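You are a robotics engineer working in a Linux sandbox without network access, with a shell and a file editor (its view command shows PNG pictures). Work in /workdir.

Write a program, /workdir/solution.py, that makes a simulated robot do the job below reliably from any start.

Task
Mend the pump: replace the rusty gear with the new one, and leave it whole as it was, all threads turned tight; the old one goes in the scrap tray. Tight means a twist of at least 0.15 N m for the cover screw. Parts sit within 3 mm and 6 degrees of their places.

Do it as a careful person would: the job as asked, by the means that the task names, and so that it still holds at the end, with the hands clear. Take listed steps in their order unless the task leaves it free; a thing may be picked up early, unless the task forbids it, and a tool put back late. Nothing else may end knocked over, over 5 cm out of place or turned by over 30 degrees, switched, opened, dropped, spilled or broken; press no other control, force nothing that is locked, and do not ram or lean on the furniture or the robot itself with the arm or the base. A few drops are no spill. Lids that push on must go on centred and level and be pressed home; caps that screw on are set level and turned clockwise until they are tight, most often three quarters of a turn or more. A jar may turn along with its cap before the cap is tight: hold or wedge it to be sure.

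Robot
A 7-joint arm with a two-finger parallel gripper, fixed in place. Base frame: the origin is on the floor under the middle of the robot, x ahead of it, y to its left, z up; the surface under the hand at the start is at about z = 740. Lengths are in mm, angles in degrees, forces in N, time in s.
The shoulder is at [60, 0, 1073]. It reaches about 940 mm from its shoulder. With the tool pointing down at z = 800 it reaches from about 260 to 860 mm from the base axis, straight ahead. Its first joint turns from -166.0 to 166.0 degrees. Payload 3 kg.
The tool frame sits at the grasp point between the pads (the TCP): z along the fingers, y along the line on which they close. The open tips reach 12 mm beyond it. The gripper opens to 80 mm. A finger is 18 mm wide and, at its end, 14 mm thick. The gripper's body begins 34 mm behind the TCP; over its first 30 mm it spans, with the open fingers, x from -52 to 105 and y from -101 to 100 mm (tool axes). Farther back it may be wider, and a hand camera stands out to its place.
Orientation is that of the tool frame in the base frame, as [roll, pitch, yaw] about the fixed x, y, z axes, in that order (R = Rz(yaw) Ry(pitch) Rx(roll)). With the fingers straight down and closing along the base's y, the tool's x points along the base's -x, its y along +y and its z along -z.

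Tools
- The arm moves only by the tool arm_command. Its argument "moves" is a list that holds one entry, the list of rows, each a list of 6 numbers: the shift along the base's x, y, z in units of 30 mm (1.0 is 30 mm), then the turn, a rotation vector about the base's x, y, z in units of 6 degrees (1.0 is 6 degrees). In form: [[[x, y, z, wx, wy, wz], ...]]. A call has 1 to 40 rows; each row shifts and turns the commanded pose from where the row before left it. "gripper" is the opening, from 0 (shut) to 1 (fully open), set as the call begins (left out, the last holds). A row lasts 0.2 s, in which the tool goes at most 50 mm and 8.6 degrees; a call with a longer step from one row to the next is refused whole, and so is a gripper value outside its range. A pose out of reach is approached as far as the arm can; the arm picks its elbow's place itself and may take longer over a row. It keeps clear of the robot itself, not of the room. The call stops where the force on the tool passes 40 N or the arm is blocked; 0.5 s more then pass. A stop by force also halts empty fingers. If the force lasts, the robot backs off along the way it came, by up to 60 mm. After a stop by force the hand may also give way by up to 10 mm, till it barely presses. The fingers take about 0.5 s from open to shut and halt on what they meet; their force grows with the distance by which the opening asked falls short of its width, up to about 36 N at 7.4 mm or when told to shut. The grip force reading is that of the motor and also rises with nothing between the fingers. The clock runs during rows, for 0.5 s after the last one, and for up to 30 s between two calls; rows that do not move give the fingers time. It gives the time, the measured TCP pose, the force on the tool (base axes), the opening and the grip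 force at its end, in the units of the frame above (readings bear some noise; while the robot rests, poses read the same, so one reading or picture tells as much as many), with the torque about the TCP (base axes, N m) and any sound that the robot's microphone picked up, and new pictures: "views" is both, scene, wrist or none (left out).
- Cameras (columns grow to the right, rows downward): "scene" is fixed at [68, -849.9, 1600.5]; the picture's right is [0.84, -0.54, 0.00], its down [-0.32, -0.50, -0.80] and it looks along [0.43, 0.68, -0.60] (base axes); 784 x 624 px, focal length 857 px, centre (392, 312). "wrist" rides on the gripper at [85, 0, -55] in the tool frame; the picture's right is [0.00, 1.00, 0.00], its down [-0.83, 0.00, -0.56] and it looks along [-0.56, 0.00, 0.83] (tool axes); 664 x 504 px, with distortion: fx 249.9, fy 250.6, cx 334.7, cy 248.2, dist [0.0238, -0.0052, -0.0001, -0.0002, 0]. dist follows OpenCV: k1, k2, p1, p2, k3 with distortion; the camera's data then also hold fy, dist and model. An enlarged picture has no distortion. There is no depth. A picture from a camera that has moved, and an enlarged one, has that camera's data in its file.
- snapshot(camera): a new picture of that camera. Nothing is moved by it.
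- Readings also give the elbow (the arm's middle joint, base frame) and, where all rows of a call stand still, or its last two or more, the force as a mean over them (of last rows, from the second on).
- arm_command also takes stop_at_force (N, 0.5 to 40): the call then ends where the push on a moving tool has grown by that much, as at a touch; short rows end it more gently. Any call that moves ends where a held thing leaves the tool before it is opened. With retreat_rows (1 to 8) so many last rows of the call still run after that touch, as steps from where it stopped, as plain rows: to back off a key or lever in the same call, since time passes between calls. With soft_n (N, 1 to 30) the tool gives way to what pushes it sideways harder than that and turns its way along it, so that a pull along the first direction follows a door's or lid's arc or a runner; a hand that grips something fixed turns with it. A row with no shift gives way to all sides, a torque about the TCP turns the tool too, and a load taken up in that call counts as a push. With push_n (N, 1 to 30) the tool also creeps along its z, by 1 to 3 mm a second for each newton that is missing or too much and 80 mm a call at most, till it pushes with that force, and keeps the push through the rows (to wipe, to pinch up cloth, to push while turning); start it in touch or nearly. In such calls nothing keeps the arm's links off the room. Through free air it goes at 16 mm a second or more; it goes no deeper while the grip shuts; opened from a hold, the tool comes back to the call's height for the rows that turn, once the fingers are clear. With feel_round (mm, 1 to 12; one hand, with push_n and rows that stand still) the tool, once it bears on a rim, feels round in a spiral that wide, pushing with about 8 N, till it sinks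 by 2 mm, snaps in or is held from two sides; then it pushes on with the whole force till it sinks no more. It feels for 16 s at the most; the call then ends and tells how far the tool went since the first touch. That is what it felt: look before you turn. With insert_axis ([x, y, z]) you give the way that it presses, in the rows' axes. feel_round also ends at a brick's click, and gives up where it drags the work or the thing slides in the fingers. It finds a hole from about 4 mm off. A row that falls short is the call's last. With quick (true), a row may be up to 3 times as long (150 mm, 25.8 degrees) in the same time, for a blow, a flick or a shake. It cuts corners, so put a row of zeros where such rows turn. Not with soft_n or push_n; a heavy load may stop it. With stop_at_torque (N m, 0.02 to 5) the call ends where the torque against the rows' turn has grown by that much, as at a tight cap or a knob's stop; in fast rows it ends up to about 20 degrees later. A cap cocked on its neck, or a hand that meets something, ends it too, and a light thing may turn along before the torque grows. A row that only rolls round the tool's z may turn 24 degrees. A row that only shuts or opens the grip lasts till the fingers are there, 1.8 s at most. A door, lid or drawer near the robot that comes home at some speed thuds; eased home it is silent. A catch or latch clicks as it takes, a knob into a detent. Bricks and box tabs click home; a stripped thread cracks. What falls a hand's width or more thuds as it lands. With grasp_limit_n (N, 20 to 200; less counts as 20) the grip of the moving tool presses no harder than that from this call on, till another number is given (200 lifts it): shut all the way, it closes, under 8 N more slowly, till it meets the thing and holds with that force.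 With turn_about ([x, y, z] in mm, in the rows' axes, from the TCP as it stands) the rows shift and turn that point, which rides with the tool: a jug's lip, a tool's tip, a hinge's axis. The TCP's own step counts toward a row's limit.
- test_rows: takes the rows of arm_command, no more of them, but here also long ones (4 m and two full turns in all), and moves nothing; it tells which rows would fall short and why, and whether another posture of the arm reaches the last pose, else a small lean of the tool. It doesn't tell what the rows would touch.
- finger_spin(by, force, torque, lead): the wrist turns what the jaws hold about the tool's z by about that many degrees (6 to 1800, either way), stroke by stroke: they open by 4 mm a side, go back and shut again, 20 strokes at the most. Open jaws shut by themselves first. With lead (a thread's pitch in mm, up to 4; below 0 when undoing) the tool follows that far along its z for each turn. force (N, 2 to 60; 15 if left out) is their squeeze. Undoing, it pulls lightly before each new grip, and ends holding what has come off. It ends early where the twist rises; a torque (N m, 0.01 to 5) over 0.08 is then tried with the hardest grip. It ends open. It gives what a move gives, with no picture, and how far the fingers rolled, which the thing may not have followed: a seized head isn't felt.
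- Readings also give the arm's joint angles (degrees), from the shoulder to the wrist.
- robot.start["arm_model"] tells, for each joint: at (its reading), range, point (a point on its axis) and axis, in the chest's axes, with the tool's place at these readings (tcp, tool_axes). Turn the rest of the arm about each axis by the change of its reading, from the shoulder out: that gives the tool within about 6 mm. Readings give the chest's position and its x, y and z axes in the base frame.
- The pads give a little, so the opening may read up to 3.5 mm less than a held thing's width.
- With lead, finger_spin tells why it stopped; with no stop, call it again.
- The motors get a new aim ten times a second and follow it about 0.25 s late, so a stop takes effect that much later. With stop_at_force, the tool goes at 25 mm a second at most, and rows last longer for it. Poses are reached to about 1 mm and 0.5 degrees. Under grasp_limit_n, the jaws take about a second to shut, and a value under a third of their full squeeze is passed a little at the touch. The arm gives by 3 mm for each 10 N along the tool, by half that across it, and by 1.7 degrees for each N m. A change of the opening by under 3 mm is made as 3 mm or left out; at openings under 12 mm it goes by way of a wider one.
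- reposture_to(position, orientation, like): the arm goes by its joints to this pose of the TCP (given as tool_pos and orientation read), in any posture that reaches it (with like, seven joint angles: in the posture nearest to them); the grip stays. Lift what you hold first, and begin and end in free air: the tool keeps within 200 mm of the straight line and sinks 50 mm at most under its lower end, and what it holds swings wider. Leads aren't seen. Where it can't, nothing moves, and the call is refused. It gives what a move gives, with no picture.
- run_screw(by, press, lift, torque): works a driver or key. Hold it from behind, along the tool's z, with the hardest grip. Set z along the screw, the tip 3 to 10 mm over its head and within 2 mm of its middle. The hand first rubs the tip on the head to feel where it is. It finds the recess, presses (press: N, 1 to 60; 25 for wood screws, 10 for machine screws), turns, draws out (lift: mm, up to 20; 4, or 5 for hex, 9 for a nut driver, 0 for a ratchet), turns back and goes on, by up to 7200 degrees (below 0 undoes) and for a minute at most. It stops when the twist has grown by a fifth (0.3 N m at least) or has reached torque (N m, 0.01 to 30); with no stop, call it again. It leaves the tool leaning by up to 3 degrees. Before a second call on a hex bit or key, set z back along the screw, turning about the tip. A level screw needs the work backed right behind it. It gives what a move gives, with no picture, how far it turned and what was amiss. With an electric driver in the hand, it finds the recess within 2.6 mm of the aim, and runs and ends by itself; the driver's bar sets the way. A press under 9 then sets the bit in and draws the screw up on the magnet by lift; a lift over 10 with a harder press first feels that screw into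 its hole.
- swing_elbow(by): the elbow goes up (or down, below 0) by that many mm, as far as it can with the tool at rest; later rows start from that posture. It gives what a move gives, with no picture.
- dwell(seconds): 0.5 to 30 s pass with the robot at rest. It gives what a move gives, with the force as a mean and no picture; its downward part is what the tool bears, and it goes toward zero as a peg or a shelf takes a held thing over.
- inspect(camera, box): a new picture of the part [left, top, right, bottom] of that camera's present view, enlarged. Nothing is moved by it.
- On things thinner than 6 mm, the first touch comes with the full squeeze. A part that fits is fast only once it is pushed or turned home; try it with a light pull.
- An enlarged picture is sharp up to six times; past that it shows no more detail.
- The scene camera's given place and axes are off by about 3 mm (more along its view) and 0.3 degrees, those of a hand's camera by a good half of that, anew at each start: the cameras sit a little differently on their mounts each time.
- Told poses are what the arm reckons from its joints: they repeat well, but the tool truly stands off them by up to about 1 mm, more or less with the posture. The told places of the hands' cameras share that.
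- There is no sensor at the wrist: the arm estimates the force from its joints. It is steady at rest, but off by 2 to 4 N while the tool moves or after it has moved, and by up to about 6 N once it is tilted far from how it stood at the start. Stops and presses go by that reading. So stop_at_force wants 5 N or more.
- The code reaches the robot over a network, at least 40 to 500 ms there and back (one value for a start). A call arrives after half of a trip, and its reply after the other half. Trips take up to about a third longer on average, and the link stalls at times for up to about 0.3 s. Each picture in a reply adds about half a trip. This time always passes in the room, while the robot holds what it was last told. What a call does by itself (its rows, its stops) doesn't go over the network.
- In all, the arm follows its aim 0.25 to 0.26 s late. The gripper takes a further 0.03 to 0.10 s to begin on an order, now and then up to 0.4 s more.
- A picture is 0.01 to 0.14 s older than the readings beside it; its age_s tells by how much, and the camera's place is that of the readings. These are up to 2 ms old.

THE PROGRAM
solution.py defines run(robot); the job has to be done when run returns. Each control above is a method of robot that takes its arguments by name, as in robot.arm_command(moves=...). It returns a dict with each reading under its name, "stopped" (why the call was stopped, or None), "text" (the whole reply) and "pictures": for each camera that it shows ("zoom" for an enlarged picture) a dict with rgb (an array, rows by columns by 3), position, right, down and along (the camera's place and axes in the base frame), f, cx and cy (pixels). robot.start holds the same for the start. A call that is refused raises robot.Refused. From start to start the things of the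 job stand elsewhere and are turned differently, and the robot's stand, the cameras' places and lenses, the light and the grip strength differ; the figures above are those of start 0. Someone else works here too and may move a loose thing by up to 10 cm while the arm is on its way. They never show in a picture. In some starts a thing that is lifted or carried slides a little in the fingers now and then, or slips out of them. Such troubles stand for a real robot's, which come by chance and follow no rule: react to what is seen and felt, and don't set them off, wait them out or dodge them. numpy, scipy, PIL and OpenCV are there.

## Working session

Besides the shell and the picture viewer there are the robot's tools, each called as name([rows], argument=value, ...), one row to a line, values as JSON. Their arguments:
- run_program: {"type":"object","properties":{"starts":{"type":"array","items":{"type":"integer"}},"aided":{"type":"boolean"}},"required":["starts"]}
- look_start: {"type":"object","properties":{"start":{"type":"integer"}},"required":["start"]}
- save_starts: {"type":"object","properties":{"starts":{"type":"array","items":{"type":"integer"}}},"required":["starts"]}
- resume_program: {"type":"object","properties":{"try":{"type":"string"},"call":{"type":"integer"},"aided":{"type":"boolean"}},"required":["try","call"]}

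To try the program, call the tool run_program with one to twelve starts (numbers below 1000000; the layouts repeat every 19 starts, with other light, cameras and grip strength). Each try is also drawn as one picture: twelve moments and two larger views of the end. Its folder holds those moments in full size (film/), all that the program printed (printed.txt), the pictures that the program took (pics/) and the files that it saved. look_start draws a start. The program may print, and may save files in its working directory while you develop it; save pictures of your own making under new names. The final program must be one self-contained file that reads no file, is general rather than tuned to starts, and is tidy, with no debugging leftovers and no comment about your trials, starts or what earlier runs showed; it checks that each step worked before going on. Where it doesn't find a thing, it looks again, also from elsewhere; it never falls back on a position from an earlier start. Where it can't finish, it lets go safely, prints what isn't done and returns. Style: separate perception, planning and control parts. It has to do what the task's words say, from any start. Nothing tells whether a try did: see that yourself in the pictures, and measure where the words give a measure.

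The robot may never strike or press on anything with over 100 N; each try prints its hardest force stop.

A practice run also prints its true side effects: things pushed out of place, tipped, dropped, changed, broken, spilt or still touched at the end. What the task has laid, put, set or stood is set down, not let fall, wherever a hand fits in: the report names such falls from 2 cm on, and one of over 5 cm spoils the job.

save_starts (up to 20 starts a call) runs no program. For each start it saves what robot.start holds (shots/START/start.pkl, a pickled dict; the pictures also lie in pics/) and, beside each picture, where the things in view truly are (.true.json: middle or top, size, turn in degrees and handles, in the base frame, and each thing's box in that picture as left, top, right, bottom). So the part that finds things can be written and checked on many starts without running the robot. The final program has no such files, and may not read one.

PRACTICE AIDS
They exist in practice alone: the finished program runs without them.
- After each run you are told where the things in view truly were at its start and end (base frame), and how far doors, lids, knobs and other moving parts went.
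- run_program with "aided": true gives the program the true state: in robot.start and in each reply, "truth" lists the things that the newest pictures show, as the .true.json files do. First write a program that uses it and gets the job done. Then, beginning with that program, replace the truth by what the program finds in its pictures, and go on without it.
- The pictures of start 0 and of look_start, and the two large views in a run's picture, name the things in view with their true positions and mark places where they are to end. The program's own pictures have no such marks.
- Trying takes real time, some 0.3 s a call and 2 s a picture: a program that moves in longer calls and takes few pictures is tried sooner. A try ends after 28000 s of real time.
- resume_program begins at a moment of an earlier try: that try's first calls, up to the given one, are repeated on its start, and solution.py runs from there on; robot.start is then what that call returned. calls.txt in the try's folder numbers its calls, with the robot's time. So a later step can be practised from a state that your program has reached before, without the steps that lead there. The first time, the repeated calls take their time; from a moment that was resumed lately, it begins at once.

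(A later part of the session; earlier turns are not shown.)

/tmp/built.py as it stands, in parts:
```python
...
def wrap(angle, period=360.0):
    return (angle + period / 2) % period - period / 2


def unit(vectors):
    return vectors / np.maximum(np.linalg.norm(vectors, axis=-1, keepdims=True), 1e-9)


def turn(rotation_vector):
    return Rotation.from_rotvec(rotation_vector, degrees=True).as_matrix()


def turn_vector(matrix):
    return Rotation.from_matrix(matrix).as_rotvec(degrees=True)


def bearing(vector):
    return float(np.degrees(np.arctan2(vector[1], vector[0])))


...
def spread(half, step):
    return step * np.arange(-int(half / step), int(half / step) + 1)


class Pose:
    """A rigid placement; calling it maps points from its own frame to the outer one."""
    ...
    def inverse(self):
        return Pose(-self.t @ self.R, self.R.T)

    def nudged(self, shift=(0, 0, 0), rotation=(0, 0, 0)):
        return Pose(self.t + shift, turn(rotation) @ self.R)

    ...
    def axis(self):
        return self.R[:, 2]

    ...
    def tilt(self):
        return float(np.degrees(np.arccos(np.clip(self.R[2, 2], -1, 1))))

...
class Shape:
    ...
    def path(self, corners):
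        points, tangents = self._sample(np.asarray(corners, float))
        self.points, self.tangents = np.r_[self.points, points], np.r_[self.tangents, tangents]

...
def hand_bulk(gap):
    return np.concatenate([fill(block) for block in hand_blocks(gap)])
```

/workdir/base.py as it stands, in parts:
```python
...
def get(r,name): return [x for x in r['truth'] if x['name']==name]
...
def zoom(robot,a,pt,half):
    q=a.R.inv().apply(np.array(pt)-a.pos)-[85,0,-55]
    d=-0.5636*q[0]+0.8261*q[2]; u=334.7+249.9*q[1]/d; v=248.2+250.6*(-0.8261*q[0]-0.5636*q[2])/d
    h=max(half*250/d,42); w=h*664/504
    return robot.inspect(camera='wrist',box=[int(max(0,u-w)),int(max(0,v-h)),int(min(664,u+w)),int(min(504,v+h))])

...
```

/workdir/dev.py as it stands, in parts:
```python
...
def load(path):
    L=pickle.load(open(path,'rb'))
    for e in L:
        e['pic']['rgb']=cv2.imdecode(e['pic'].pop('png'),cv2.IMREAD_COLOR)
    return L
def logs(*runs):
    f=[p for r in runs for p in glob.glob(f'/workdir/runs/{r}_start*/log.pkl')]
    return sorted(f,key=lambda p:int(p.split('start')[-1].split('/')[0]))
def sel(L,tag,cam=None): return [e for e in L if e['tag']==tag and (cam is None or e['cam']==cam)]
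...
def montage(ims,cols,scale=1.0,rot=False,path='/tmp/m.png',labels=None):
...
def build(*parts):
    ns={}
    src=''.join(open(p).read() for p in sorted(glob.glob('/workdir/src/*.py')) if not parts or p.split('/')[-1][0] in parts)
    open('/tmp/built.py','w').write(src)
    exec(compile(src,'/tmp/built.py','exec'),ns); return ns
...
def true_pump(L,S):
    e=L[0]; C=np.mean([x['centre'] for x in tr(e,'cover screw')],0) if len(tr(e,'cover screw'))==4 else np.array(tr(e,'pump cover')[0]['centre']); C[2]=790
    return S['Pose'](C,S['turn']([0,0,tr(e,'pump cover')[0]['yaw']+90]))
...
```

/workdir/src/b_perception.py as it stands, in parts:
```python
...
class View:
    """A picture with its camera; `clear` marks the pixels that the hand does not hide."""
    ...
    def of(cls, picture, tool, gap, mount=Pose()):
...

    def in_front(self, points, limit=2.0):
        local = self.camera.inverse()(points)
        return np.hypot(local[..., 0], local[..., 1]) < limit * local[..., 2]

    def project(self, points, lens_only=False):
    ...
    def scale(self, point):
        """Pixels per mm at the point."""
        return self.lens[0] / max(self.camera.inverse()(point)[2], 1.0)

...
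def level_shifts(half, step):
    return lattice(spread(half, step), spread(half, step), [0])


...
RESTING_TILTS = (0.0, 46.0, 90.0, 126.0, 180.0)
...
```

```bash
cd /workdir; cat > /tmp/lay.py <<'E'
import sys; sys.path.insert(0,'/workdir')
from dev import *
S=build('a'); np.set_printoptions(precision=0,suppress=True,linewidth=200)
for f in logs('016','017'):
    L=load(f); T=true_pump(L,S); I=T.inverse(); e=L[0]
    s=f"{f[-10:-8]} C{T.t[:2]} th{T.yaw:.0f} az{S['bearing'](T.t):.0f} "
    for x in e['truth']:
        if x['name'] in('cover screw','pump cover','drive gear'): continue
        p=x.get('centre',x.get('top'))
        s+=f"|{x['name'][:10]} {I(p)[:2]}"
    print(s)
for x in e['truth']: print({k:v for k,v in x.items() if k!='box'})
E
python /tmp/lay.py
```

```text
38 C[608.  50.] th0 az5 |new gear [ -49. -144.]|pump scrap [ -70. -270.]|scrap tray [ -70. -270.]
39 C[359. 571.] th45 az58 |new gear [ -76. -103.]|pump scrap [ -69. -270.]|yellow hex [-49. 361.]
40 C[430. 571.] th45 az53 |new gear [107.  33.]|pump scrap [ -81. -124.]|yellow hex [-49. 361.]
41 C[430. 430.] th45 az45 |new gear [ 76. -78.]|pump scrap [ -36. -176.]|scrap tray [ -36. -176.]
42 C[430. 642.] th45 az56 |new gear [-78. -27.]|pump scrap [ -22. -192.]
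43 C[430. 501.] th45 az49 |new gear [118. -89.]|pump scrap [ -30. -176.]|scrap tray [ -30. -176.]
44 C[359. 571.] th45 az58 |new gear [ -54. -158.]|pump scrap [ -69. -270.]|scrap tray [ -69. -270.]|leaflet [247. -81.]
45 C[465. 536.] th45 az49 |new gear [ 114. -121.]|pump scrap [ -35. -182.]|yellow hex [-50. 360.]|scrap tray [ -35. -182.]
46 C[501. 571.] th45 az49 |new gear [74. 39.]|pump scrap [ -32. -185.]|scrap tray [ -32. -185.]
47 C[430. 430.] th45 az45 |new gear [ 132. -277.]|pump scrap [ -71. -270.]|scrap tray [ -71. -270.]
48 C[395. 607.] th45 az57 |new gear [-107.  -16.]|pump scrap [ -21. -211.]|scrap tray [ -21. -211.]
49 C[288. 571.] th45 az63 |new gear [104.  15.]|pump scrap [ -45. -183.]|yellow hex [-49. 360.]
50 C[465. 536.] th45 az49 |new gear [ 97. -26.]|pump scrap [ -60. -144.]|scrap tray [ -60. -144.]|yellow hex [-50. 360.]
51 C[288. 501.] th45 az60 |new gear [ 104. -132.]|pump scrap [ -70. -270.]|scrap tray [ -70. -270.]
52 C[324. 607.] th45 az62 |new gear [104.  19.]|pump scrap [ -71. -270.]|scrap tray [ -71. -270.]
53 C[608.  50.] th0 az5 |new gear [ 130. -217.]|pump scrap [ -70. -270.]|scrap tray [ -70. -270.]
54 C[465. 465.] th45 az45 |new gear [   5. -165.]|pump scrap [ -69. -270.]|yellow hex [-50. 360.]
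55 C[430. 430.] th45 az45 |new gear [-49.  82.]|pump scrap [ -58. -156.]|yellow hex [-50. 360.]
56 C[430. 642.] th45 az56 |new gear [-92. -61.]|pump scrap [ -35. -163.]|yellow hex [-50. 360.]
{'name': 'drive gear', 'centre': [419.0, 653.0, 795.0], 'size': [35.0, 35.0, 74.0], 'yaw': -45.0, 'tilt': 0, 'foot_top_z': [758.0, 832.0]}
{'name': 'new gear', 'centre': [408.0, 534.0, 764.0], 'size': [35.0, 35.0, 48.0], 'yaw': 38.0, 'tilt': 0, 'foot_top_z': [740.0, 788.0]}
{'name': 'pump cover', 'centre': [430.0, 642.0, 800.0], 'size': [100.0, 58.0, 21.0], 'yaw': -45.0, 'tilt': 0, 'foot_top_z': [790.0, 811.0]}
{'name': 'cover screw', 'centre': [389.0, 656.0, 801.0], 'size': [13.0, 13.0, 33.0], 'yaw': -45.0, 'tilt': 0, 'foot_top_z': [785.0, 818.0]}
{'name': 'cover screw', 'centre': [416.0, 683.0, 801.0], 'size': [13.0, 13.0, 33.0], 'yaw': -45.0, 'tilt': 0, 'foot_top_z': [785.0, 818.0]}
{'name': 'cover screw', 'centre': [444.0, 601.0, 801.0], 'size': [13.0, 13.0, 33.0], 'yaw': -45.0, 'tilt': 0, 'foot_top_z': [785.0, 818.0]}
{'name': 'cover screw', 'centre': [471.0, 628.0, 801.0], 'size': [13.0, 13.0, 33.0], 'yaw': -45.0, 'tilt': 0, 'foot_top_z': [785.0, 818.0]}
{'name': 'pump scrap', 'top': [520.0, 502.0, 744.0], 'size': [124.0, 94.0], 'yaw': 134.0}
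{'name': 'yellow hex key', 'centre': [140.0, 861.0, 805.0], 'size': [80.0, 18.0, 118.0], 'yaw': -45.0, 'tilt': 0, 'foot_top_z': [746.0, 864.0]}
```

```bash
cd /workdir; for r in 009_start19 010_start19 011_start19 012_start19 013_start19 014_start19; do echo "=== $r"; sed -n '/^def run/,$p' runs/$r/solution.py; done; sed -n '/^def zoom/,/^def run/p' runs/009_start19/solution.py | head -60
```

```text
=== 009_start19
def run(robot):
    a=Arm(robot)
    P,th=pumpframe(robot.start)
    def scr(r,c=P(-19,-39,801)):
        s=min(get(r,'cover screw'),key=lambda x:np.linalg.norm(np.array(x['centre'])-c)); return s['yaw']-(th-90)
    if np.linalg.norm(np.array(robot.start['tool_pos'])-[484.6, 207.2, 998.2])<3:
        r=a.move(P(-50,360,920),th+90,gripper=0.5,views='wrist')
        r=a.move(P(-50,360,855)); a.grip(0)
        r=a.move(P(-50,360,960),step=20)
        r=a.move(P(-19,-39,960),views='wrist')
        r=a.move(P(-19,-39,932))
        r=a.take(robot.run_screw(by=-60,press=10,lift=0)); show('run',r)
        for rep in range(3):
            out=[]
            for k in range(60):
                r=a.roll(-(5 if scr(r)>32 else 1.5)); out.append((scr(r),r['wrist_torque'][2]))
                if scr(r)<-28: break
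            print('KEY',out)
            r=a.roll(75,rate=8)
    else:
        a.move(P(0,0,900),th+120,gripper=18/80,views='wrist')
        for (sx,sy) in [(-19,-39),(19,-39)]:
            c=P(sx,sy,801)
            a.move(P(sx,sy,850),th+120)
            for z,rate in [(824.5,24),(824.5,6),(823.3,24),(823.3,6)]:
                a.move(P(sx,sy,z),th+120,step=8); 
                r=a.roll(45,wait=3,gripper=0,rate=8); u=scr(r,c); o=[]
                for k in range(3):
                    r=a.roll(-72,rate=rate); o.append((scr(r,c),r['finger_gap']))
                print(z,rate,'gf',r['grasp_force'],'undo',u,o)
                a.roll(171,wait=2,gripper=18/80)
            a.move(P(sx,sy,850))
=== 010_start19
def run(robot):
    a=Arm(robot)
    r=a.move(views='both')
    th=get(r,'drive gear')[0]['yaw']+90
    C=(np.array(get(r,'drive gear')[0]['centre'])+get(r,'rusty gear')[0]['centre'])/2; C[2]=0
    P=lambda x,y,z: C+rotz(th).apply([x,y,z])
    a.yaw=th+90+wrap(a.yaw-th-90)
    spot=P(-120,40,0) if th==0 else P(-120,-60,0)
    spot=P(-110,60,0) if th==0 else P(0,110,0)
    r=a.move(spot+[0,0,866],views='wrist'); show('over',r)
    r=a.move(spot+[0,0,775]); show('low',r)
    r=a.move(spot+[0,0,754],step=3,stop_at_force=8,ease=False,views='wrist'); show('down',r); truth(r,'cover')
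    a.grip(72)
    r=a.move(spot+[0,0,880],views='wrist'); truth(r,'cover')
    r=a.move(P(0,0,880),th,views='wrist')
    r=a.move(P(30,0,860),th,views='wrist'); zoom(robot,a,P(0,0,790),60)
    r=a.move(P(85,0,850),th,views='wrist'); zoom(robot,a,P(0,0,790),60)
    r=a.move(P(0,-15,850),th+90,gripper=24/80,views='wrist'); zoom(robot,a,P(0,0,790),60)
    r=a.move(P(0,-15,804),step=15); show('at',r); zoom(robot,a,P(0,0,790),45)
    r=a.grip(0); show('grip',r)
    r=a.move(P(0,-15,850),step=5,ease=False,stop_at_force=15,views='wrist'); show('lift',r); truth(r,'gear'); zoom(robot,a,a.pos-[0,0,25],50)
    T=np.array(get(r,'pump scrap')[0]['top'])
    r=a.move([T[0],T[1],850],views='wrist'); truth(r,'gear')
    r=a.move([T[0],T[1],798]); r=a.move([T[0],T[1],785],step=3,stop_at_force=6,ease=False); show('tray',r)
    a.grip(30)
    r=a.move([T[0],T[1],870],views='wrist'); truth(r,'gear')
    r=a.move(P(30,0,860),th,views='wrist'); zoom(robot,a,P(0,0,790),60)
    r=a.move(P(85,0,850),th,views='wrist'); zoom(robot,a,P(0,0,790),60)
    r=a.move(P(0,-15,850),th+90,views='both'); zoom(robot,a,P(0,0,790),60)
=== 011_start19
def run(robot):
    a=Arm(robot)
    r=a.move(views='both')
    th=0
    C=np.array([607.8,50.4,0])
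    P=lambda x,y,z: C+rotz(th).apply([x,y,z])
    a.yaw=th+90+wrap(a.yaw-th-90)
    g=get(r,'new gear')[0]; G=np.array(g['centre']); G[2]=0
    yaw=90+wrap(g['yaw']+75,30)
    r=a.move(G+[0,0,850],yaw,gripper=40/80,views='wrist'); zoom(robot,a,G+[0,0,770],40)
    r=a.move(G+[0,0,786],step=15); zoom(robot,a,G+[0,0,770],40)
    r=a.grip(0); show('grip',r)
    r=a.move(G+[0,0,850],views='wrist'); truth(r,'gear'); zoom(robot,a,a.pos-[0,0,25],40)
    def st(r):
        d=get(r,'drive gear')[0]; n=get(r,'new gear')[0]
        return 'drv',d['yaw'],'new',n['centre'],n['yaw'],n['tilt'],'rel',wrap(n['yaw']+d['yaw']-15,30)
    for dx,dy,dph in [(0,0,0),(0,0,4),(0,0,8),(0,0,12),(0,0,15),(1,0,0),(2,0,0),(0,-1,0),(0,-2,0),(0,1,0),(0,2,0),(3,0,0)]:
        r=a.move(P(dx,-15+dy,845),90,views='wrist')
        d=get(r,'drive gear')[0]; n=get(r,'new gear')[0]
        y=90+wrap(15-d['yaw']-n['yaw']+dph,30)
        r=a.move(P(dx,-15+dy,830),y)
        r=a.move(P(dx,-15+dy,803),step=4,ease=False,stop_at_force=8,views='wrist')
        print((dx,dy,dph),'z',a.pos-P(0,-15,0),'F',r['ft_force'],bool(r['stopped']),st(r),r['finger_gap'])
        r=a.move(a.pos+[0,0,40],step=10)
=== 012_start19
def run(robot):
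    np.set_printoptions(precision=1,suppress=True)
    a=Arm(robot)
    r=a.move(views='wrist')
    th=0
    C=np.array([607.8,50.4,0])
    P=lambda x,y,z: C+rotz(th).apply([x,y,z])
    a.yaw=th+90+wrap(a.yaw-th-90)
    def st(r):
        d=get(r,'drive gear')[0]; n=get(r,'new gear')[0]
        return 'drv',d['yaw'],'new',n['centre'],n['yaw'],n['tilt'],'rel',wrap(n['yaw']+d['yaw']-15,30)
    for dx,dy,dph in [(1,0,0),(0,1,0),(0,-1,0),(0,0,8),(2,0,0),(0,-2,0),(0,2,0),(-1.5,1.5,5),(0,0,12),(0,0,15)]:
        r=a.move(P(dx,-15+dy,845),90,views='wrist')
        d=get(r,'drive gear')[0]; n=get(r,'new gear')[0]
        y=90+wrap(15-d['yaw']-n['yaw']+dph,30)
        r=a.move(P(dx,-15+dy,826),y); t0=r['time_s']; p0=a.pos-P(0,-15,0)
        r=a.send([np.zeros(6)]*5,push_n=8,feel_round=3,views='wrist')
        print((dx,dy,dph),p0,'->',a.pos-P(0,-15,0),'F',r['ft_force'],round(r['time_s']-t0,1),r['stopped'],st(r),r['finger_gap'])
        print('      ',r['text'].split('\n')[-1][:200])
        r=a.move([a.pos[0],a.pos[1],845],step=10)
=== 013_start19
def run(robot):
    np.set_printoptions(precision=1,suppress=True)
    a=Arm(robot)
    th=0
    C=np.array([607.8,50.4,0])
    P=lambda x,y,z: C+rotz(th).apply([x,y,z])
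    a.yaw=th+90+wrap(a.yaw-th-90)
    a.grip(24)
    r=a.move(P(0,-15,860),views='wrist'); truth(r,'gear'); zoom(robot,a,P(0,0,790),50)
    c=np.array(get(r,'pump cover')[0]['centre']); c[2]=0
    r=a.move(c+[0,0,860],90,gripper=72/80,views='wrist'); zoom(robot,a,c+[0,0,760],70)
    r=a.move(c+[0,0,756.5],step=20);  zoom(robot,a,c+[0,0,760],70)
    a.grip(0)
    r=a.move(c+[0,0,866],views='wrist'); truth(r,'cover'); zoom(robot,a,a.pos,70)
    r=a.move(P(0,0,866),views='wrist'); truth(r,'cover'); zoom(robot,a,a.pos,70)
    def st(r):
        n=get(r,'pump cover')[0]
        return n['centre'],n['yaw'],n['tilt'],[s['centre'][2] for s in get(r,'cover screw')]
    for dx,dy,dph in [(0,0,0),(1,0,0),(0,1,0),(0,-1,0),(0,0,2),(2,0,0),(0,-2,0),(-1.5,1.5,-2),(0,0,4),(0,0,0)]:
        r=a.move(P(dx,dy,851),90+dph); t0=r['time_s']; p0=a.pos-P(0,0,0)
        for k in range(3):
            r=a.send([np.zeros(6)]*5,push_n=8,feel_round=3,views='wrist')
            print((dx,dy,dph),p0,'->',a.pos-P(0,0,0),round(a.yaw,1),'F',r['ft_force'],round(r['time_s']-t0,1),(r['stopped'] or '')[16:50],st(r),r['finger_gap'])
            if a.pos[2]<807: break
        if k<9: r=a.move([a.pos[0],a.pos[1],855],step=10,lean=a.lean,stop_at_force=20)
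        if r['stopped']: show('lift',r)
=== 014_start19
def run(robot):
    np.set_printoptions(precision=2,suppress=True)
    a=Arm(robot)
    th=0
    C=np.array([607.8,50.4,0])
    P=lambda x,y,z: C+rotz(th).apply([x,y,z])
    a.yaw=th+90+wrap(a.yaw-th-90)
    a.grip(72)
    r=a.move(P(0,0,870),views='wrist'); truth(r,'cover'); zoom(robot,a,P(0,0,810),60)
    def scr(r,c):
        s=min(get(r,'cover screw'),key=lambda x:np.linalg.norm(np.array(x['centre'])-c)); return s['yaw'],s['centre'][2]
    for sx,sy,span in [(-19,-39,290),(19,-39,290),(-19,39,110),(19,39,110)]:
        c=P(sx,sy,801)
        az=np.degrees(np.arctan2(c[1],c[0]))
        if span>200: mid=az+45
        else:
            mid=th+np.degrees(np.arctan2(15-sy,0-sx)); mid=az+45+wrap(mid-az-45,180)
        a.move(P(sx,sy,850),mid+span/2,gripper=18/80)
        out=[]
        for k in range(int(2200/span)):
            a.move(P(sx,sy,824.5),mid+span/2,step=10)
            r=a.roll(-span,shift=(0,0,-span/360*1.25*(k<1700/span)),wait=2,gripper=0)
            out.append((scr(r,c),r['wrist_torque'][2],r['ft_force'][2],r['finger_gap']))
            r=a.roll(span,wait=2,gripper=18/80)
            out[-1]+=(r['wrist_torque'][2],)
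        print(sx,sy,r['time_s']); print(*out,sep='\n')
        a.move(P(sx,sy,850))
    r=a.move(P(0,0,870),90,views='wrist'); truth(r,'cover'); zoom(robot,a,P(0,0,810),60)
def zoom(robot,a,pt,half):
    p=robot.start['pictures']['wrist']
    q=a.R.inv().apply(np.array(pt)-a.pos)-[85,0,-55]
    d=-0.5636*q[0]+0.8261*q[2]; u=334.7+249.9*q[1]/d; v=248.2+250.6*(-0.8261*q[0]-0.5636*q[2])/d
    h=max(half*250/d,42); w=h*664/504
    return robot.inspect(camera='wrist',box=[int(max(0,u-w)),int(max(0,v-h)),int(min(664,u+w)),int(min(504,v+h))])
def run(robot):
```

```bash
cd /workdir; python - <<'E'
import sys; sys.path.insert(0,'/workdir')
from dev import *
F=logs('016','017')
ims=[];lab=[]
for f in F[:12]:
    L=load(f); ims.append(sel(L,'start','scene')[0]['pic']['rgb']); lab.append(f[-10:-8])
montage(ims,4,0.55,labels=lab)
E
```

```text
(no output)
```

View /tmp/m.png

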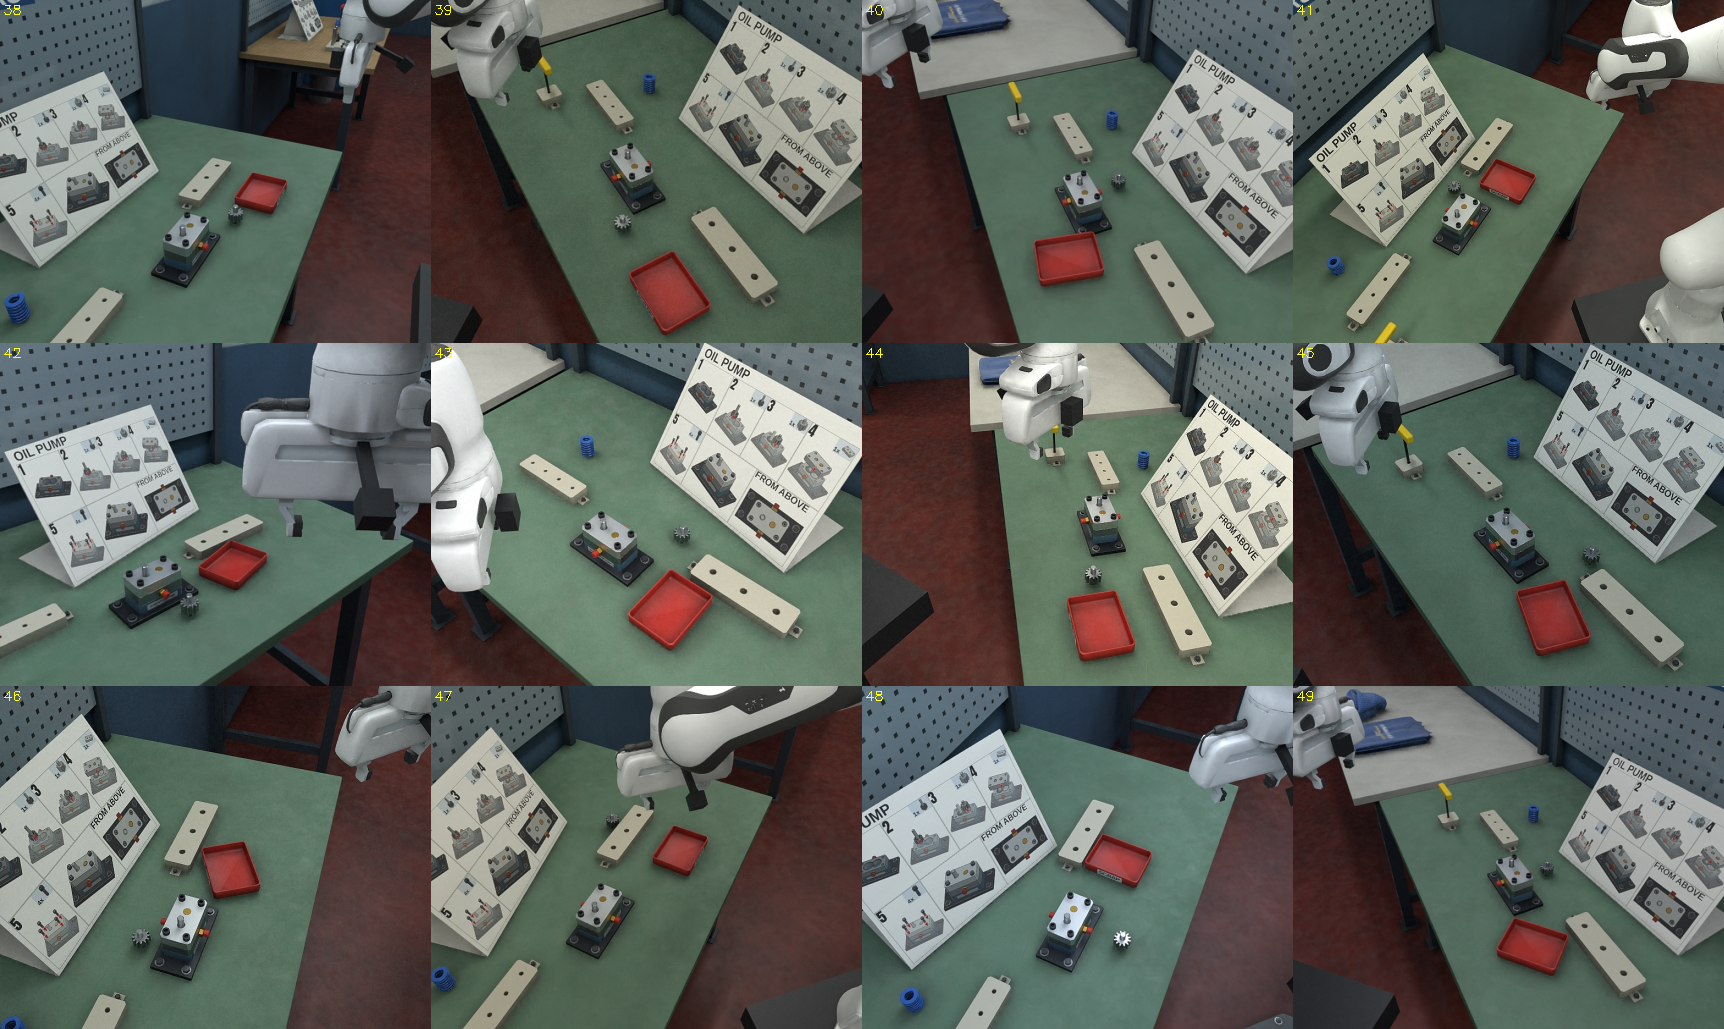

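```bash
cd /workdir; df -h . | tail -1; du -sh runs; ls shots | head -30 | tr '\n' ' '; python - <<'E'
import pickle,glob
for f in sorted(glob.glob('shots/*/start.pkl'))[:19]:
    s=pickle.load(open(f,'rb')); print(f.split('/')[1],s['tool_pos'],s['orientation'],s['chest position'],s['joint angles'])
print(s.keys()); print(s['arm_model'])
E
head -30 runs/013_start19/calls.txt | cut -c1-200; cat runs/013_start19/pics/216_zoom.json; grep -h -i "left the tool" runs/*/calls.txt runs/*/printed.txt | head -3 | cut -c1-400
```

```text
/dev/vda        252G  2.2G   79G   3% /
751M	runs
0 1 10 11 12 13 14 15 16 17 18 2 3 4 5 6 7 8 9 0 [484.6, 207.2, 998.2] [-180.0, 0.0, -180.0] [0.1, -0.1, 1073.0] [22.7, -7.3, 3.3, 138.7, 0.6, 48.6, 25.6]
1 [74.7, 417.5, 1078.7] [180.0, 0.0, 180.0] [-0.1, 0.1, 1073.1] [68.2, -24.2, 18.4, 141.2, 8.4, 62.2, 81.1]
10 [48.2, 509.1, 1022.7] [-180.0, 0.0, 180.0] [0.2, -0.1, 1073.0] [76.2, -3.4, 15.0, 130.0, 1.1, 53.2, 90.5]
11 [159.8, 416.2, 1046.8] [-180.0, 0.0, -180.0] [-0.0, -0.2, 1072.9] [75.1, -19.1, 1.4, 142.8, 0.6, 56.2, 76.1]
12 [471.9, 111.9, 1022.2] [180.0, 0.0, -180.0] [0.0, 0.0, 1072.8] [14.7, -17.3, 0.5, 145.1, 0.2, 52.2, 15.1]
13 [408.6, 178.9, 1046.5] [180.0, 0.0, -180.0] [-0.1, 0.0, 1072.9] [25.0, -25.8, 2.1, 148.8, 1.1, 57.0, 26.3]
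14 [340.9, 430.8, 1078.4] [180.0, 0.0, 179.9] [0.0, 0.0, 1072.9] [56.8, -5.9, 0.1, 124.4, 0.0, 61.5, 57.0]
15 [394.2, 282.5, 1097.5] [-180.0, 0.0, 180.0] [0.1, 0.1, 1072.8] [39.6, -20.2, 0.6, 136.1, 0.2, 64.1, 40.0]
16 [371.5, 312.1, 1066.4] [-180.0, 0.0, -180.0] [0.1, 0.2, 1073.1] [43.4, -18.0, 1.6, 138.8, 0.6, 59.2, 44.6]
17 [238.9, 402.5, 996.0] [180.0, 0.0, 179.9] [0.1, 0.0, 1073.2] [65.1, -12.5, 0.9, 144.6, 0.3, 47.9, 65.9]
18 [50.0, 507.2, 1027.5] [180.0, 0.2, -179.7] [0.0, -0.1, 1073.0] [72.9, -4.2, 18.1, 130.1, 1.4, 53.9, 89.8]
2 [154.1, 459.0, 1090.6] [-180.0, 0.0, 179.9] [0.1, -0.1, 1072.9] [78.3, -14.4, 0.1, 131.6, 0.0, 62.8, 78.4]
3 [455.3, 13.7, 1021.8] [180.0, 0.0, -180.0] [0.0, 0.1, 1072.8] [1.9, -23.0, 0.1, 150.4, 0.1, 52.7, 2.0]
4 [273.3, 395.3, 1042.9] [-179.8, -0.4, -179.7] [-0.1, 0.1, 1072.9] [60.7, -14.8, 0.8, 139.2, 0.5, 55.9, 60.9]
5 [447.7, 74.4, 1074.0] [-179.9, 0.0, -179.9] [0.1, -0.2, 1073.0] [9.6, -27.1, 1.2, 145.6, 0.6, 61.5, 10.3]
6 [348.8, 136.6, 1079.0] [180.0, 0.0, 180.0] [0.0, -0.1, 1073.2] [61.1, -49.9, -31.2, 154.7, -24.5, 72.4, 47.7]
7 [158.6, 454.2, 999.7] [-180.0, 0.0, 179.9] [0.0, 0.0, 1073.0] [77.6, -8.7, 0.1, 139.9, 0.0, 48.8, 77.8]
8 [473.5, 106.2, 1032.1] [180.0, 0.0, 180.0] [-0.2, 0.0, 1072.8] [14.4, -18.1, 0.0, 144.3, 0.0, 53.8, 14.4]
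9 [195.1, 333.1, 1030.3] [-180.0, 0.0, -179.9] [-0.2, -0.0, 1072.9] [67.6, -30.9, 0.4, 155.4, 0.2, 55.5, 67.7]
dict_keys(['stopped', 'text', 'time_s', 'tool_pos', 'orientation', 'ft_force', 'wrist_torque', 'finger_gap', 'grasp_force', 'joint angles', 'elbow', 'chest position', 'chest axes', 'pictures', 'arm_model'])
{'at': [67.56, -30.93, 0.4, 155.4, 0.23, 55.51, 67.72], 'range': [[-164.0, 164.0], [-99.0, 99.0], [-164.0, 164.0], [6.0, 174.0], [-164.0, 164.0], [-33.0, 179.0], [-209.0, 119.0]], 'point': [[60.0, 0.0, 0.0], [60.0, 0.0, 0.0], [-2.0, -150.1, 271.1], [24.5, -84.5, 313.5], [161.6, 251.9, 164.1], [161.6, 251.9, 164.1], [194.9, 333.4, 57.2]], 'axis': [[0.0, 0.0, 1.0], [-0.9243, 0.3817, 0.0], [-0.1962, -0.475, 0.8578], [-0.9266, 0.3761, -0.0036], [0.312, 0.7631, -0.566], [-0.9257, 0.3782, -0.0003], [0.0004, 0.0002, -1.0]], 'slides': [False, False, False, False, False, False, False], 'tcp': [195.0, 333.4, -42.8], 'tool_axes': [[-1.0, -0.0009, -0.0004], [-0.0009, 1.0, 0.0002], [0.0004, 0.0002, -1.0]]}
1 2.2 s arm_command
2 3.5 s arm_command
3 5.0 s arm_command
4 5.8 s arm_command
5 6.6 s arm_command
6 8.0 s arm_command
7 12.0 s arm_command
8 15.6 s arm_command
9 19.4 s arm_command
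10 23.2 s arm_command
11 27.8 s arm_command
12 32.3 s arm_command
13 36.1 s arm_command
14 39.7 s arm_command
15 43.5 s arm_command
16 44.5 s arm_command
17 45.5 s arm_command
18 46.5 s arm_command
19 47.7 s arm_command
20 48.8 s arm_command
21 51.8 s arm_command
22 52.7 s arm_command
23 53.5 s arm_command
24 54.2 s arm_command
25 55.0 s arm_command
26 56.4 s arm_command
27 57.2 s arm_command
28 58.0 s arm_command
29 58.8 s arm_command
30 62.6 s arm_command
{"position": [607.6, -49.2, 915.3], "right": [-0.9999, -0.0149, 0.0029], "down": [-0.0107, 0.8256, 0.5641], "along": [-0.0108, 0.564, -0.8257], "f": 808.7, "cx": 340.4, "cy": 194.9, "age_s": 0.037} carry 53.6 gf 22.4 gap 0.0 ([22.0, 32.0, -111.0], 101.0, 1) stopped in row 10: the held thing left the tool; the commanded pose is now the measured one []
lift 7.6 gf 22.9 gap 0.0 ([0.0, 1.0, -94.0], 54.0, 0) stopped in row 4: the held thing left the tool; the commanded pose is now the measured one []
lift 29.4 gf 21.3 gap 0.0 ([1.0, 2.0, -93.0], -36.0, 2) stopped in row 4: the held thing left the tool; the commanded pose is now the measured one []
```

```bash
cd /workdir; python - <<'E'
import sys; sys.path.insert(0,'/workdir')
from dev import *
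import glob
f=sorted(glob.glob('runs/010_start19/pics/*zoom.png'))+sorted(glob.glob('runs/013_start19/pics/*zoom.png'))[:5]
ims=[cv2.imread(x)[:,:,::-1] for x in f]
montage(ims,4,0.5,rot=True,labels=[x[-12:-9] for x in f]); print(len(f),ims[0].shape)
E
```

```text
13 (504, 664, 3)
```

View /tmp/m.png

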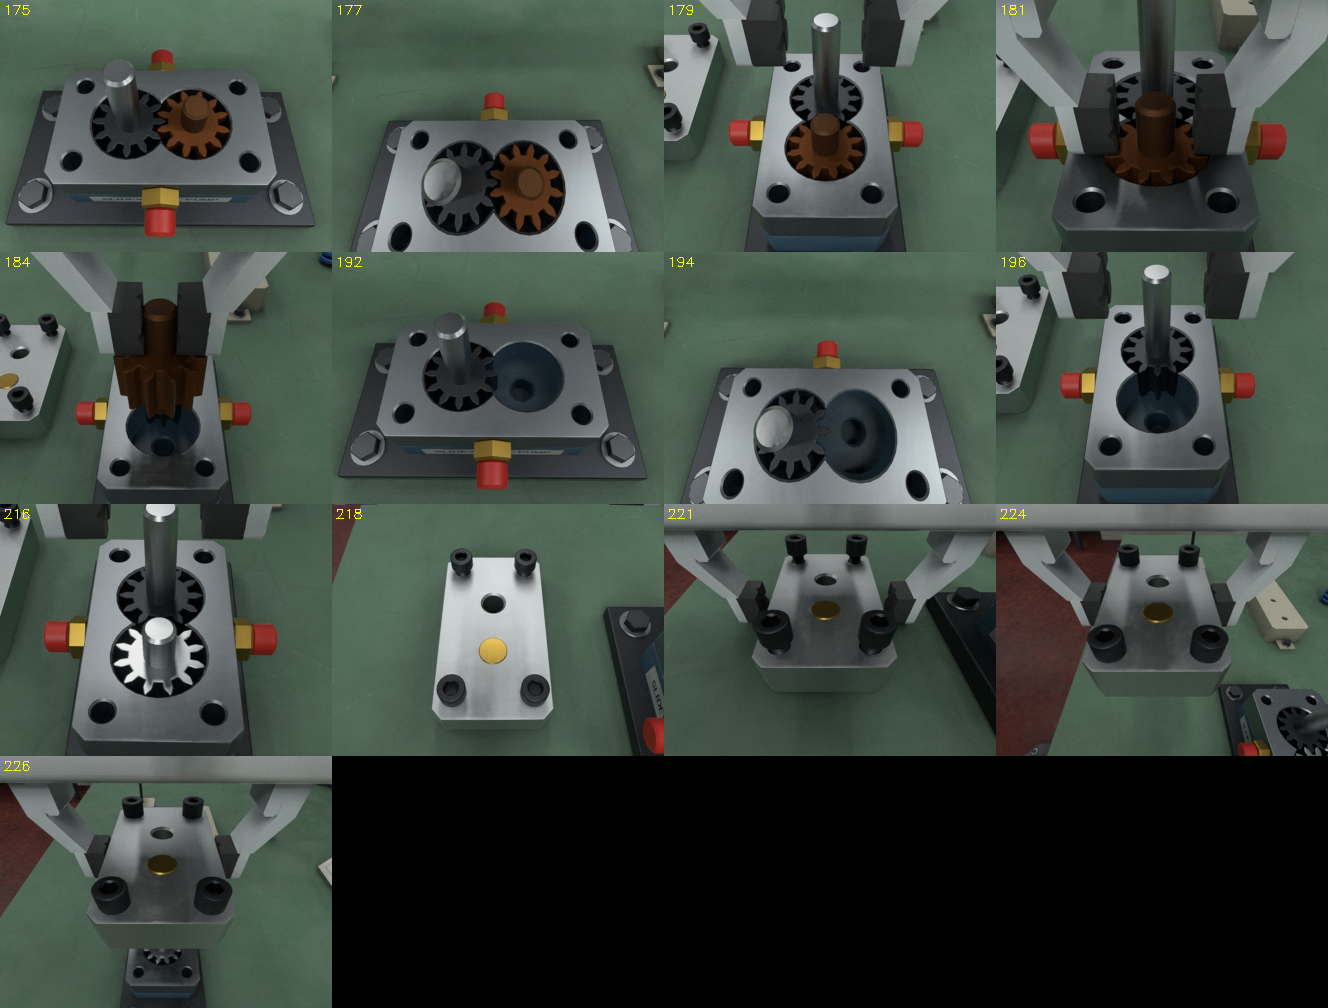

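```bash
cd /workdir; cat > src/c_planning.py <<'E'


# ======================================================================================
# Planning
# ======================================================================================

Grasp = namedtuple("Grasp", "tool width opening cost")

SHOULDER = np.array([60.0, 0.0, 1073.0])
HAND_LENGTH, WRIST_OFFSET, ARM_REACH = 207.0, 88.0, 716.0
WRIST_MIDDLE, WRIST_TRAVEL = 45.0, 150.0    # the hand's yaw against the arm's bearing
FINGERTIP = 12.0
SCREW_GRIP_HEIGHT, SCREW_OPENING = 14.5, 18.0
COVER_GRIP_HEIGHT, STUB_GRIP_HEIGHT = 16.0, 24.0
BLOCKED = 1e3


def hand_pose(place, yaw, lean=0.0):
    """The hand pointing down, its camera looking along the yaw; a lean raises the camera."""
    return Pose(place, turn(Z * yaw) @ turn(Y * (180 + lean)))


def middle_yaw(place):
    return bearing(place - SHOULDER) + WRIST_MIDDLE


def stance(tool):
    """A tool pose as numbers that can be interpolated: place, yaw within the wrist's travel, tilt."""
    upright, middle = tool.R @ turn(Y * 180), middle_yaw(tool.t)
    yaw = middle + wrap(Pose(R=upright).yaw - middle)
    return np.r_[tool.t, yaw, turn_vector(upright @ turn(-Z * yaw))[:2]]


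def stance_pose(numbers):
    return hand_pose(numbers[:3], numbers[3]).nudged(rotation=(*numbers[4:], 0))


def overreach(tool):
    """How far the pose lies beyond the arm's reach; below zero it is within."""
    wrist = tool.t - HAND_LENGTH * tool.axis - SHOULDER
    along = wrist @ tool.axis
    return np.hypot(np.linalg.norm(wrist - along * tool.axis) - WRIST_OFFSET, along) - ARM_REACH


def within_reach(tool):
    inwards = unit((SHOULDER - tool.t) * (1, 1, 0))
    return tool.nudged(inwards * max(0.0, 1.1 * overreach(tool) + 10))


def strain(tool):
    """A cost for poses near the limits of the arm."""
    twist = abs(wrap(stance(tool)[3] - middle_yaw(tool.t)))
    return BLOCKED * (twist > WRIST_TRAVEL or overreach(tool) > 0) + 0.1 * max(0.0, overreach(tool) + 20)


class Terrain:
    """Heights over the bench: the things that are known, and a cautious guess at all else."""

    def __init__(self, survey):
        self.level, self.corner, self.cell = survey.level, survey.grid[0, 0], survey.CELL
        self.inland = ndimage.distance_transform_edt(survey.on_bench) * self.cell
        heights = survey.heights()
        depth = ndimage.distance_transform_edt(heights > self.level + 10) * self.cell
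        self.clutter = np.minimum(heights, self.level + 45 + 2 * depth)
        self.things = {}

    def cells(self, points):
        index = np.rint((points[..., :2] - self.corner) / self.cell).astype(int)
        return tuple(np.moveaxis(np.clip(index, 0, len(self.clutter) - 1), -1, 0))

    def _stamp(self, points):
        heights = np.full(self.clutter.shape, self.level)
        np.maximum.at(heights, self.cells(points), points[:, 2])
        return ndimage.grey_closing(heights, 3)

    def _widen(self, heights, margin):
        size = 2 * int(round(margin / self.cell)) + 1
        return cv2.dilate(heights, cv2.getStructuringElement(cv2.MORPH_ELLIPSE, (size, size)))

    def explain(self, points, margin):
        """Takes a recognised thing out of the clutter."""
        self.clutter[self._widen(self._stamp(points), margin) > self.level] = self.level

    def put(self, name, points):
        self.things[name] = self._stamp(points)

    def heights(self, margin, without=None):
        layers = [heights for name, heights in self.things.items() if name != without]
        return self._widen(np.max(layers + [self.clutter], 0), margin)

    def shortfall(self, heights, points):
        """By how much each point lies under the heights."""
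        return heights[self.cells(points)] - points[..., 2]

    def crowding(self, without=None):
        """A function that tells how badly a cloud of points runs into things, or comes near them."""
        maps = [(self.heights(margin, without), weight) for margin, weight in ((0, 100.0), (8, 10.0), (24, 1.0))]

        def cost(points):
            return sum(weight * np.clip(self.shortfall(heights, points) + 3, 0, 15).mean(-1)
                       for heights, weight in maps)
        return cost


def plan_flight(terrain, start, goal, bulk, margin, load=None):
    """Stances from the start to straight over the goal, clear of the terrain; a load is kept low."""
    first, last = stance(start), stance(goal)
    span = np.abs(last - first)
    line = np.linspace(first, last, 2 + int(max(np.hypot(*span[:2]) / 8, span[3:].max() / 4)))
    heights = terrain.heights(margin, load)
    floor = [numbers[2] + margin + terrain.shortfall(heights, stance_pose(numbers)(bulk)).max() for numbers in line]
    floor = ndimage.maximum_filter1d(floor, 3)
    floor = np.minimum(np.maximum.accumulate(floor), np.maximum.accumulate(floor[::-1])[::-1])
    line[:, 2] = np.maximum(floor, min(first[2], last[2]) if load else line[:, 2])
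    return np.r_[[first], line, [np.maximum(line[-1], last)]]


def plan_viewpoints(terrain, place, current, count, height=95.0):
    """Hand poses over a place that look at it from different sides, the nearest one first."""
    crowding, bulk, options = terrain.crowding(), hand_bulk(80.0), []
    fan = 75.0 * (np.arange(count) - (count - 1) / 2)
    for middle in middle_yaw(place) + spread(WRIST_TRAVEL - 5 - fan[-1], 15.0):
        tools = [within_reach(hand_pose(place + Z * height, middle + offset)) for offset in fan]
        cost = sum(crowding(tool(bulk)) for tool in tools)
        options += [(cost + 0.002 * abs(stance(order[0])[3] - stance(current)[3]), order)
                    for order in (tools, tools[::-1])]
    return min(options, key=lambda option: option[0])[1]


def plan_panorama(place, current):
    yaws = middle_yaw(place) + np.array([-135.0, -45.0, 45.0, 135.0])
    nearest_first = yaws if stance(current)[3] < yaws.mean() else yaws[::-1]
    return [within_reach(hand_pose(place, yaw)) for yaw in nearest_first]


def plan_strokes(pump, screw):
    """Where the fingers take a screw's head, and the yaws between which they miss the drive shaft."""
    place = pump((*SCREWS[screw], COVER_HEIGHT + SCREW_GRIP_HEIGHT))
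    middle, half = middle_yaw(place), WRIST_TRAVEL - 5
    to_shaft = SHAFT - SCREWS[screw]
    if np.linalg.norm(to_shaft) < 45:
        middle, half = middle + wrap(pump.yaw + bearing(to_shaft) - middle, 180), 55.0
    return place, middle - half, middle + half


def cover_grasps(cover):
    return [Grasp(cover * hand_pose(Z * COVER_GRIP_HEIGHT, yaw, lean), COVER_WIDTH, 74.0, abs(lean) / 5)
            for yaw in (90, -90) for lean in (0, 10, -10, 20, -20)]


def stub_grasps(gear, yaws):
    """Grasps from above by the upper stub, at yaws counted in the gear's frame."""
    return [Grasp(gear * hand_pose(Z * (STUB_GRIP_HEIGHT + abs(lean) / 10), yaw, lean), 2 * STUB_RADIUS, 26.0,
                  abs(lean) / 5) for yaw in yaws for lean in (0, 12, -12, 24, -24)]


def teeth_grasps(gear, leans):
    """Grasps across the teeth, the fingers closing level and square to the gear's axis."""
    yaws = (0, 180) if 20 < gear.tilt < 160 else range(0, 360, 30)
    return [Grasp(hand_pose(gear.t + Z * rise, bearing(gear.axis) + yaw, lean), 2 * GEAR_RADIUS, opening,
                  rise / 4 + (50 - opening) / 10)
            for yaw in yaws for lean in leans for rise, opening in ((2, 50.0), (6, 42.0))]


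def rough_grasps(gear):
    """Grasps from any side, good enough to move a gear that lies in a tight spot."""
    grasps = []
    for yaw in np.arange(0, 360, 15.0):
        tool = hand_pose(gear.t + Z * 3, yaw)
        local = (tool.inverse() * gear)(GEAR_BULK)
        across = local[(np.abs(local[:, 0]) < 9) & (local[:, 2] < FINGERTIP), 1]
        tool = tool.nudged(tool.R[:, 1] * (across.max() + across.min()) / 2)
        grasps.append(Grasp(tool, np.ptp(across), np.ptp(across) + 12, 3 + abs(wrap(yaw - bearing(gear.axis), 90)) / 10))
    return grasps


def choose_grasp(terrain, name, grasps, further_cost=lambda grasp: 0.0):
    crowding = terrain.crowding(name)
    rated = [grasp._replace(cost=grasp.cost + strain(grasp.tool) + further_cost(grasp)
                            + crowding(grasp.tool(hand_bulk(grasp.opening)))) for grasp in grasps]
    return min(rated, key=lambda grasp: grasp.cost)


def choose_free_spot(terrain, name, tool, bulk, near, turns=(0, 90, 180, 270)):
    """The tool pose, moved level and turned, at which the bulk has room on the bench near a point."""
    crowding, options = terrain.crowding(name), []
    places = level_shifts(200, 12.0) + (*near[:2], tool.t[2])
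    places = places[terrain.inland[terrain.cells(places)] > 60]
    remote = np.linalg.norm((places - near)[:, :2], axis=1) / 100
    brink = np.maximum(0, 110 - terrain.inland[terrain.cells(places)]) / 40
    for angle in turns:
        R = turn(Z * angle) @ tool.R
        costs = remote + brink + crowding(places[:, None] + bulk @ R.T) + abs(wrap(angle)) / 360
        for index in np.argsort(costs)[:40]:
            spot = Pose(places[index], R)
            options.append((costs[index] + strain(spot) + strain(spot.nudged(0.3 * (spot.t - SHOULDER) / 10)), spot))
    return min(options, key=lambda option: option[0])[1]


def righting_turn(gear):
    """The turn that rolls a toppled gear on to the next way of resting that is nearer to upright."""
    target = max([tilt for tilt in RESTING_TILTS if tilt < gear.tilt - 20], default=0.0)
    return gear.tilt - target
E
cat > src/d_control.py <<'E'


# ======================================================================================
# Control
# ======================================================================================

class Setback(Exception):
    """A step did not go as planned; the job looks again and has another go."""


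class Arm:
    """Moves the tool and keeps its latest readings."""

    SHIFT_UNIT, TURN_UNIT, MOST_ROWS, FULL_OPENING = 30.0, 6.0, 40, 80.0
    TURN_STEP, ROLL_STEP = 8.0, 24.0

    def __init__(self, robot):
        self.robot = robot
        self._read(robot.start)

    def _read(self, reply):
        self.tool = Pose(reply["tool_pos"], Rotation.from_euler("xyz", reply["orientation"], degrees=True).as_matrix())
        self.gap, self.stopped = reply["finger_gap"], reply["stopped"]

    def send(self, rows, opening=None, **options):
        """Runs rows of a shift in mm and a turn in degrees; tells whether they ran through."""
        rows = np.array(rows, float) / np.repeat([self.SHIFT_UNIT, self.TURN_UNIT], 3)
        if opening is not None:
            options["gripper"] = float(np.clip(opening / self.FULL_OPENING, 0, 1))
        for first in range(0, len(rows), self.MOST_ROWS):
            try:
                self._read(self.robot.arm_command(moves=[rows[first:first + self.MOST_ROWS].tolist()], **options))
            except self.robot.Refused as refusal:
                raise Setback(f"the robot refused a move: {refusal}") from refusal
            if self.stopped:
                return False
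        return True

    def follow(self, stances, step, **options):
        """Goes along a line of stances by at most `step` mm a row, starting and ending gently."""
        legs = np.diff(stances, axis=0)
        effort = np.maximum(np.linalg.norm(legs[:, :3], axis=1) / step, np.linalg.norm(legs[:, 3:], axis=1) / self.TURN_STEP)
        along = np.r_[0, np.cumsum(effort + 1e-6)]
        count = int(np.ceil(along[-1]))
        pace = np.r_[0.4, np.ones(count), 0.4, 0.15] if along[-1] * step > 8 else np.ones(count)
        marks = np.r_[0, np.cumsum(pace)] * along[-1] / pace.sum()
        poses = [stance_pose(numbers) for numbers in np.array([np.interp(marks, along, c) for c in stances.T]).T]
        return self.send([np.r_[b.t - a.t, turn_vector(b.R @ a.R.T)] for a, b in zip(poses, poses[1:])], **options)

    def move(self, goal, step=20.0, **options):
        return self.follow(np.array([stance(self.tool), stance(goal)]), step, **options)

    def miss(self, goal):
        """How far the tool is from a pose, a degree counting as a mm."""
        return np.linalg.norm(stance(goal) - stance(self.tool))

    def settle(self, goal, tolerance=0.9):
        for _ in range(3):
            if self.miss(goal) > tolerance:
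                self.move(goal)
        if self.miss(goal) > 3 * tolerance:
            raise Setback("the arm does not reach its goal")

    def feel_to(self, goal, force=9.0, step=5.0):
        """Goes straight and slowly to a pose; tells whether it touched something on the way."""
        return not self.move(goal, step, stop_at_force=force)

    def grip(self, opening):
        self.send(np.zeros((1, 6)), opening)

    def roll(self, angle, shift, opening):
        """Turns the hand about the vertical, once the fingers have had time to get to the opening."""
        count = int(np.ceil(abs(angle) / self.ROLL_STEP)) or 1
        return self.send([np.zeros(6)] * 2 + [np.r_[shift, 0, 0, angle] / count] * count, opening)

    def push_down(self, force, **options):
        self.send(np.zeros((5, 6)), push_n=force, **options)


class Eyes:
    """Takes pictures; `mounts` holds what is known of each camera's error."""

    def __init__(self, robot, arm):
        self.robot, self.arm = robot, arm
        self.mounts = {"wrist": Pose(), "scene": Pose()}
        self.wrist = View.of(robot.start["pictures"]["wrist"], arm.tool, arm.gap).seen_from(arm.tool)

    def _view(self, picture, camera):
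        return View.of(picture, self.arm.tool, self.arm.gap, self.mounts[camera])

    def wide(self, camera="wrist"):
        return self._view(self.robot.snapshot(camera=camera)["pictures"][camera], camera)

    def close(self, point, radius):
        """An enlarged wrist picture round a point."""
        point, size = self.arm.tool.inverse()(point), np.array(self.wrist.clear.shape[::-1])
        half = size * np.clip(radius * self.wrist.scale(point) / size[1], 1 / 12, 1 / 2)
        middle = np.clip(self.wrist.project(point), half, size - half)
        box = [int(value) for value in np.r_[middle - half, middle + half]]
        return self._view(self.robot.inspect(camera="wrist", box=box)["pictures"]["zoom"], "wrist")
E
python - <<'E'
import re
p='/workdir/src/b_perception.py'; s=open(p).read()
s=s.replace('''    def in_front(self, points, limit=2.0):''','''    def seen_from(self, frame):
        """The same view with its camera given in another frame."""
        return View(self.logs, frame.inverse() * self.camera, self.lens, self.distortion, self.clear)

    def in_front(self, points, limit=2.0):''')
open(p,'w').write(s)
E
```

```text
(no output)
```

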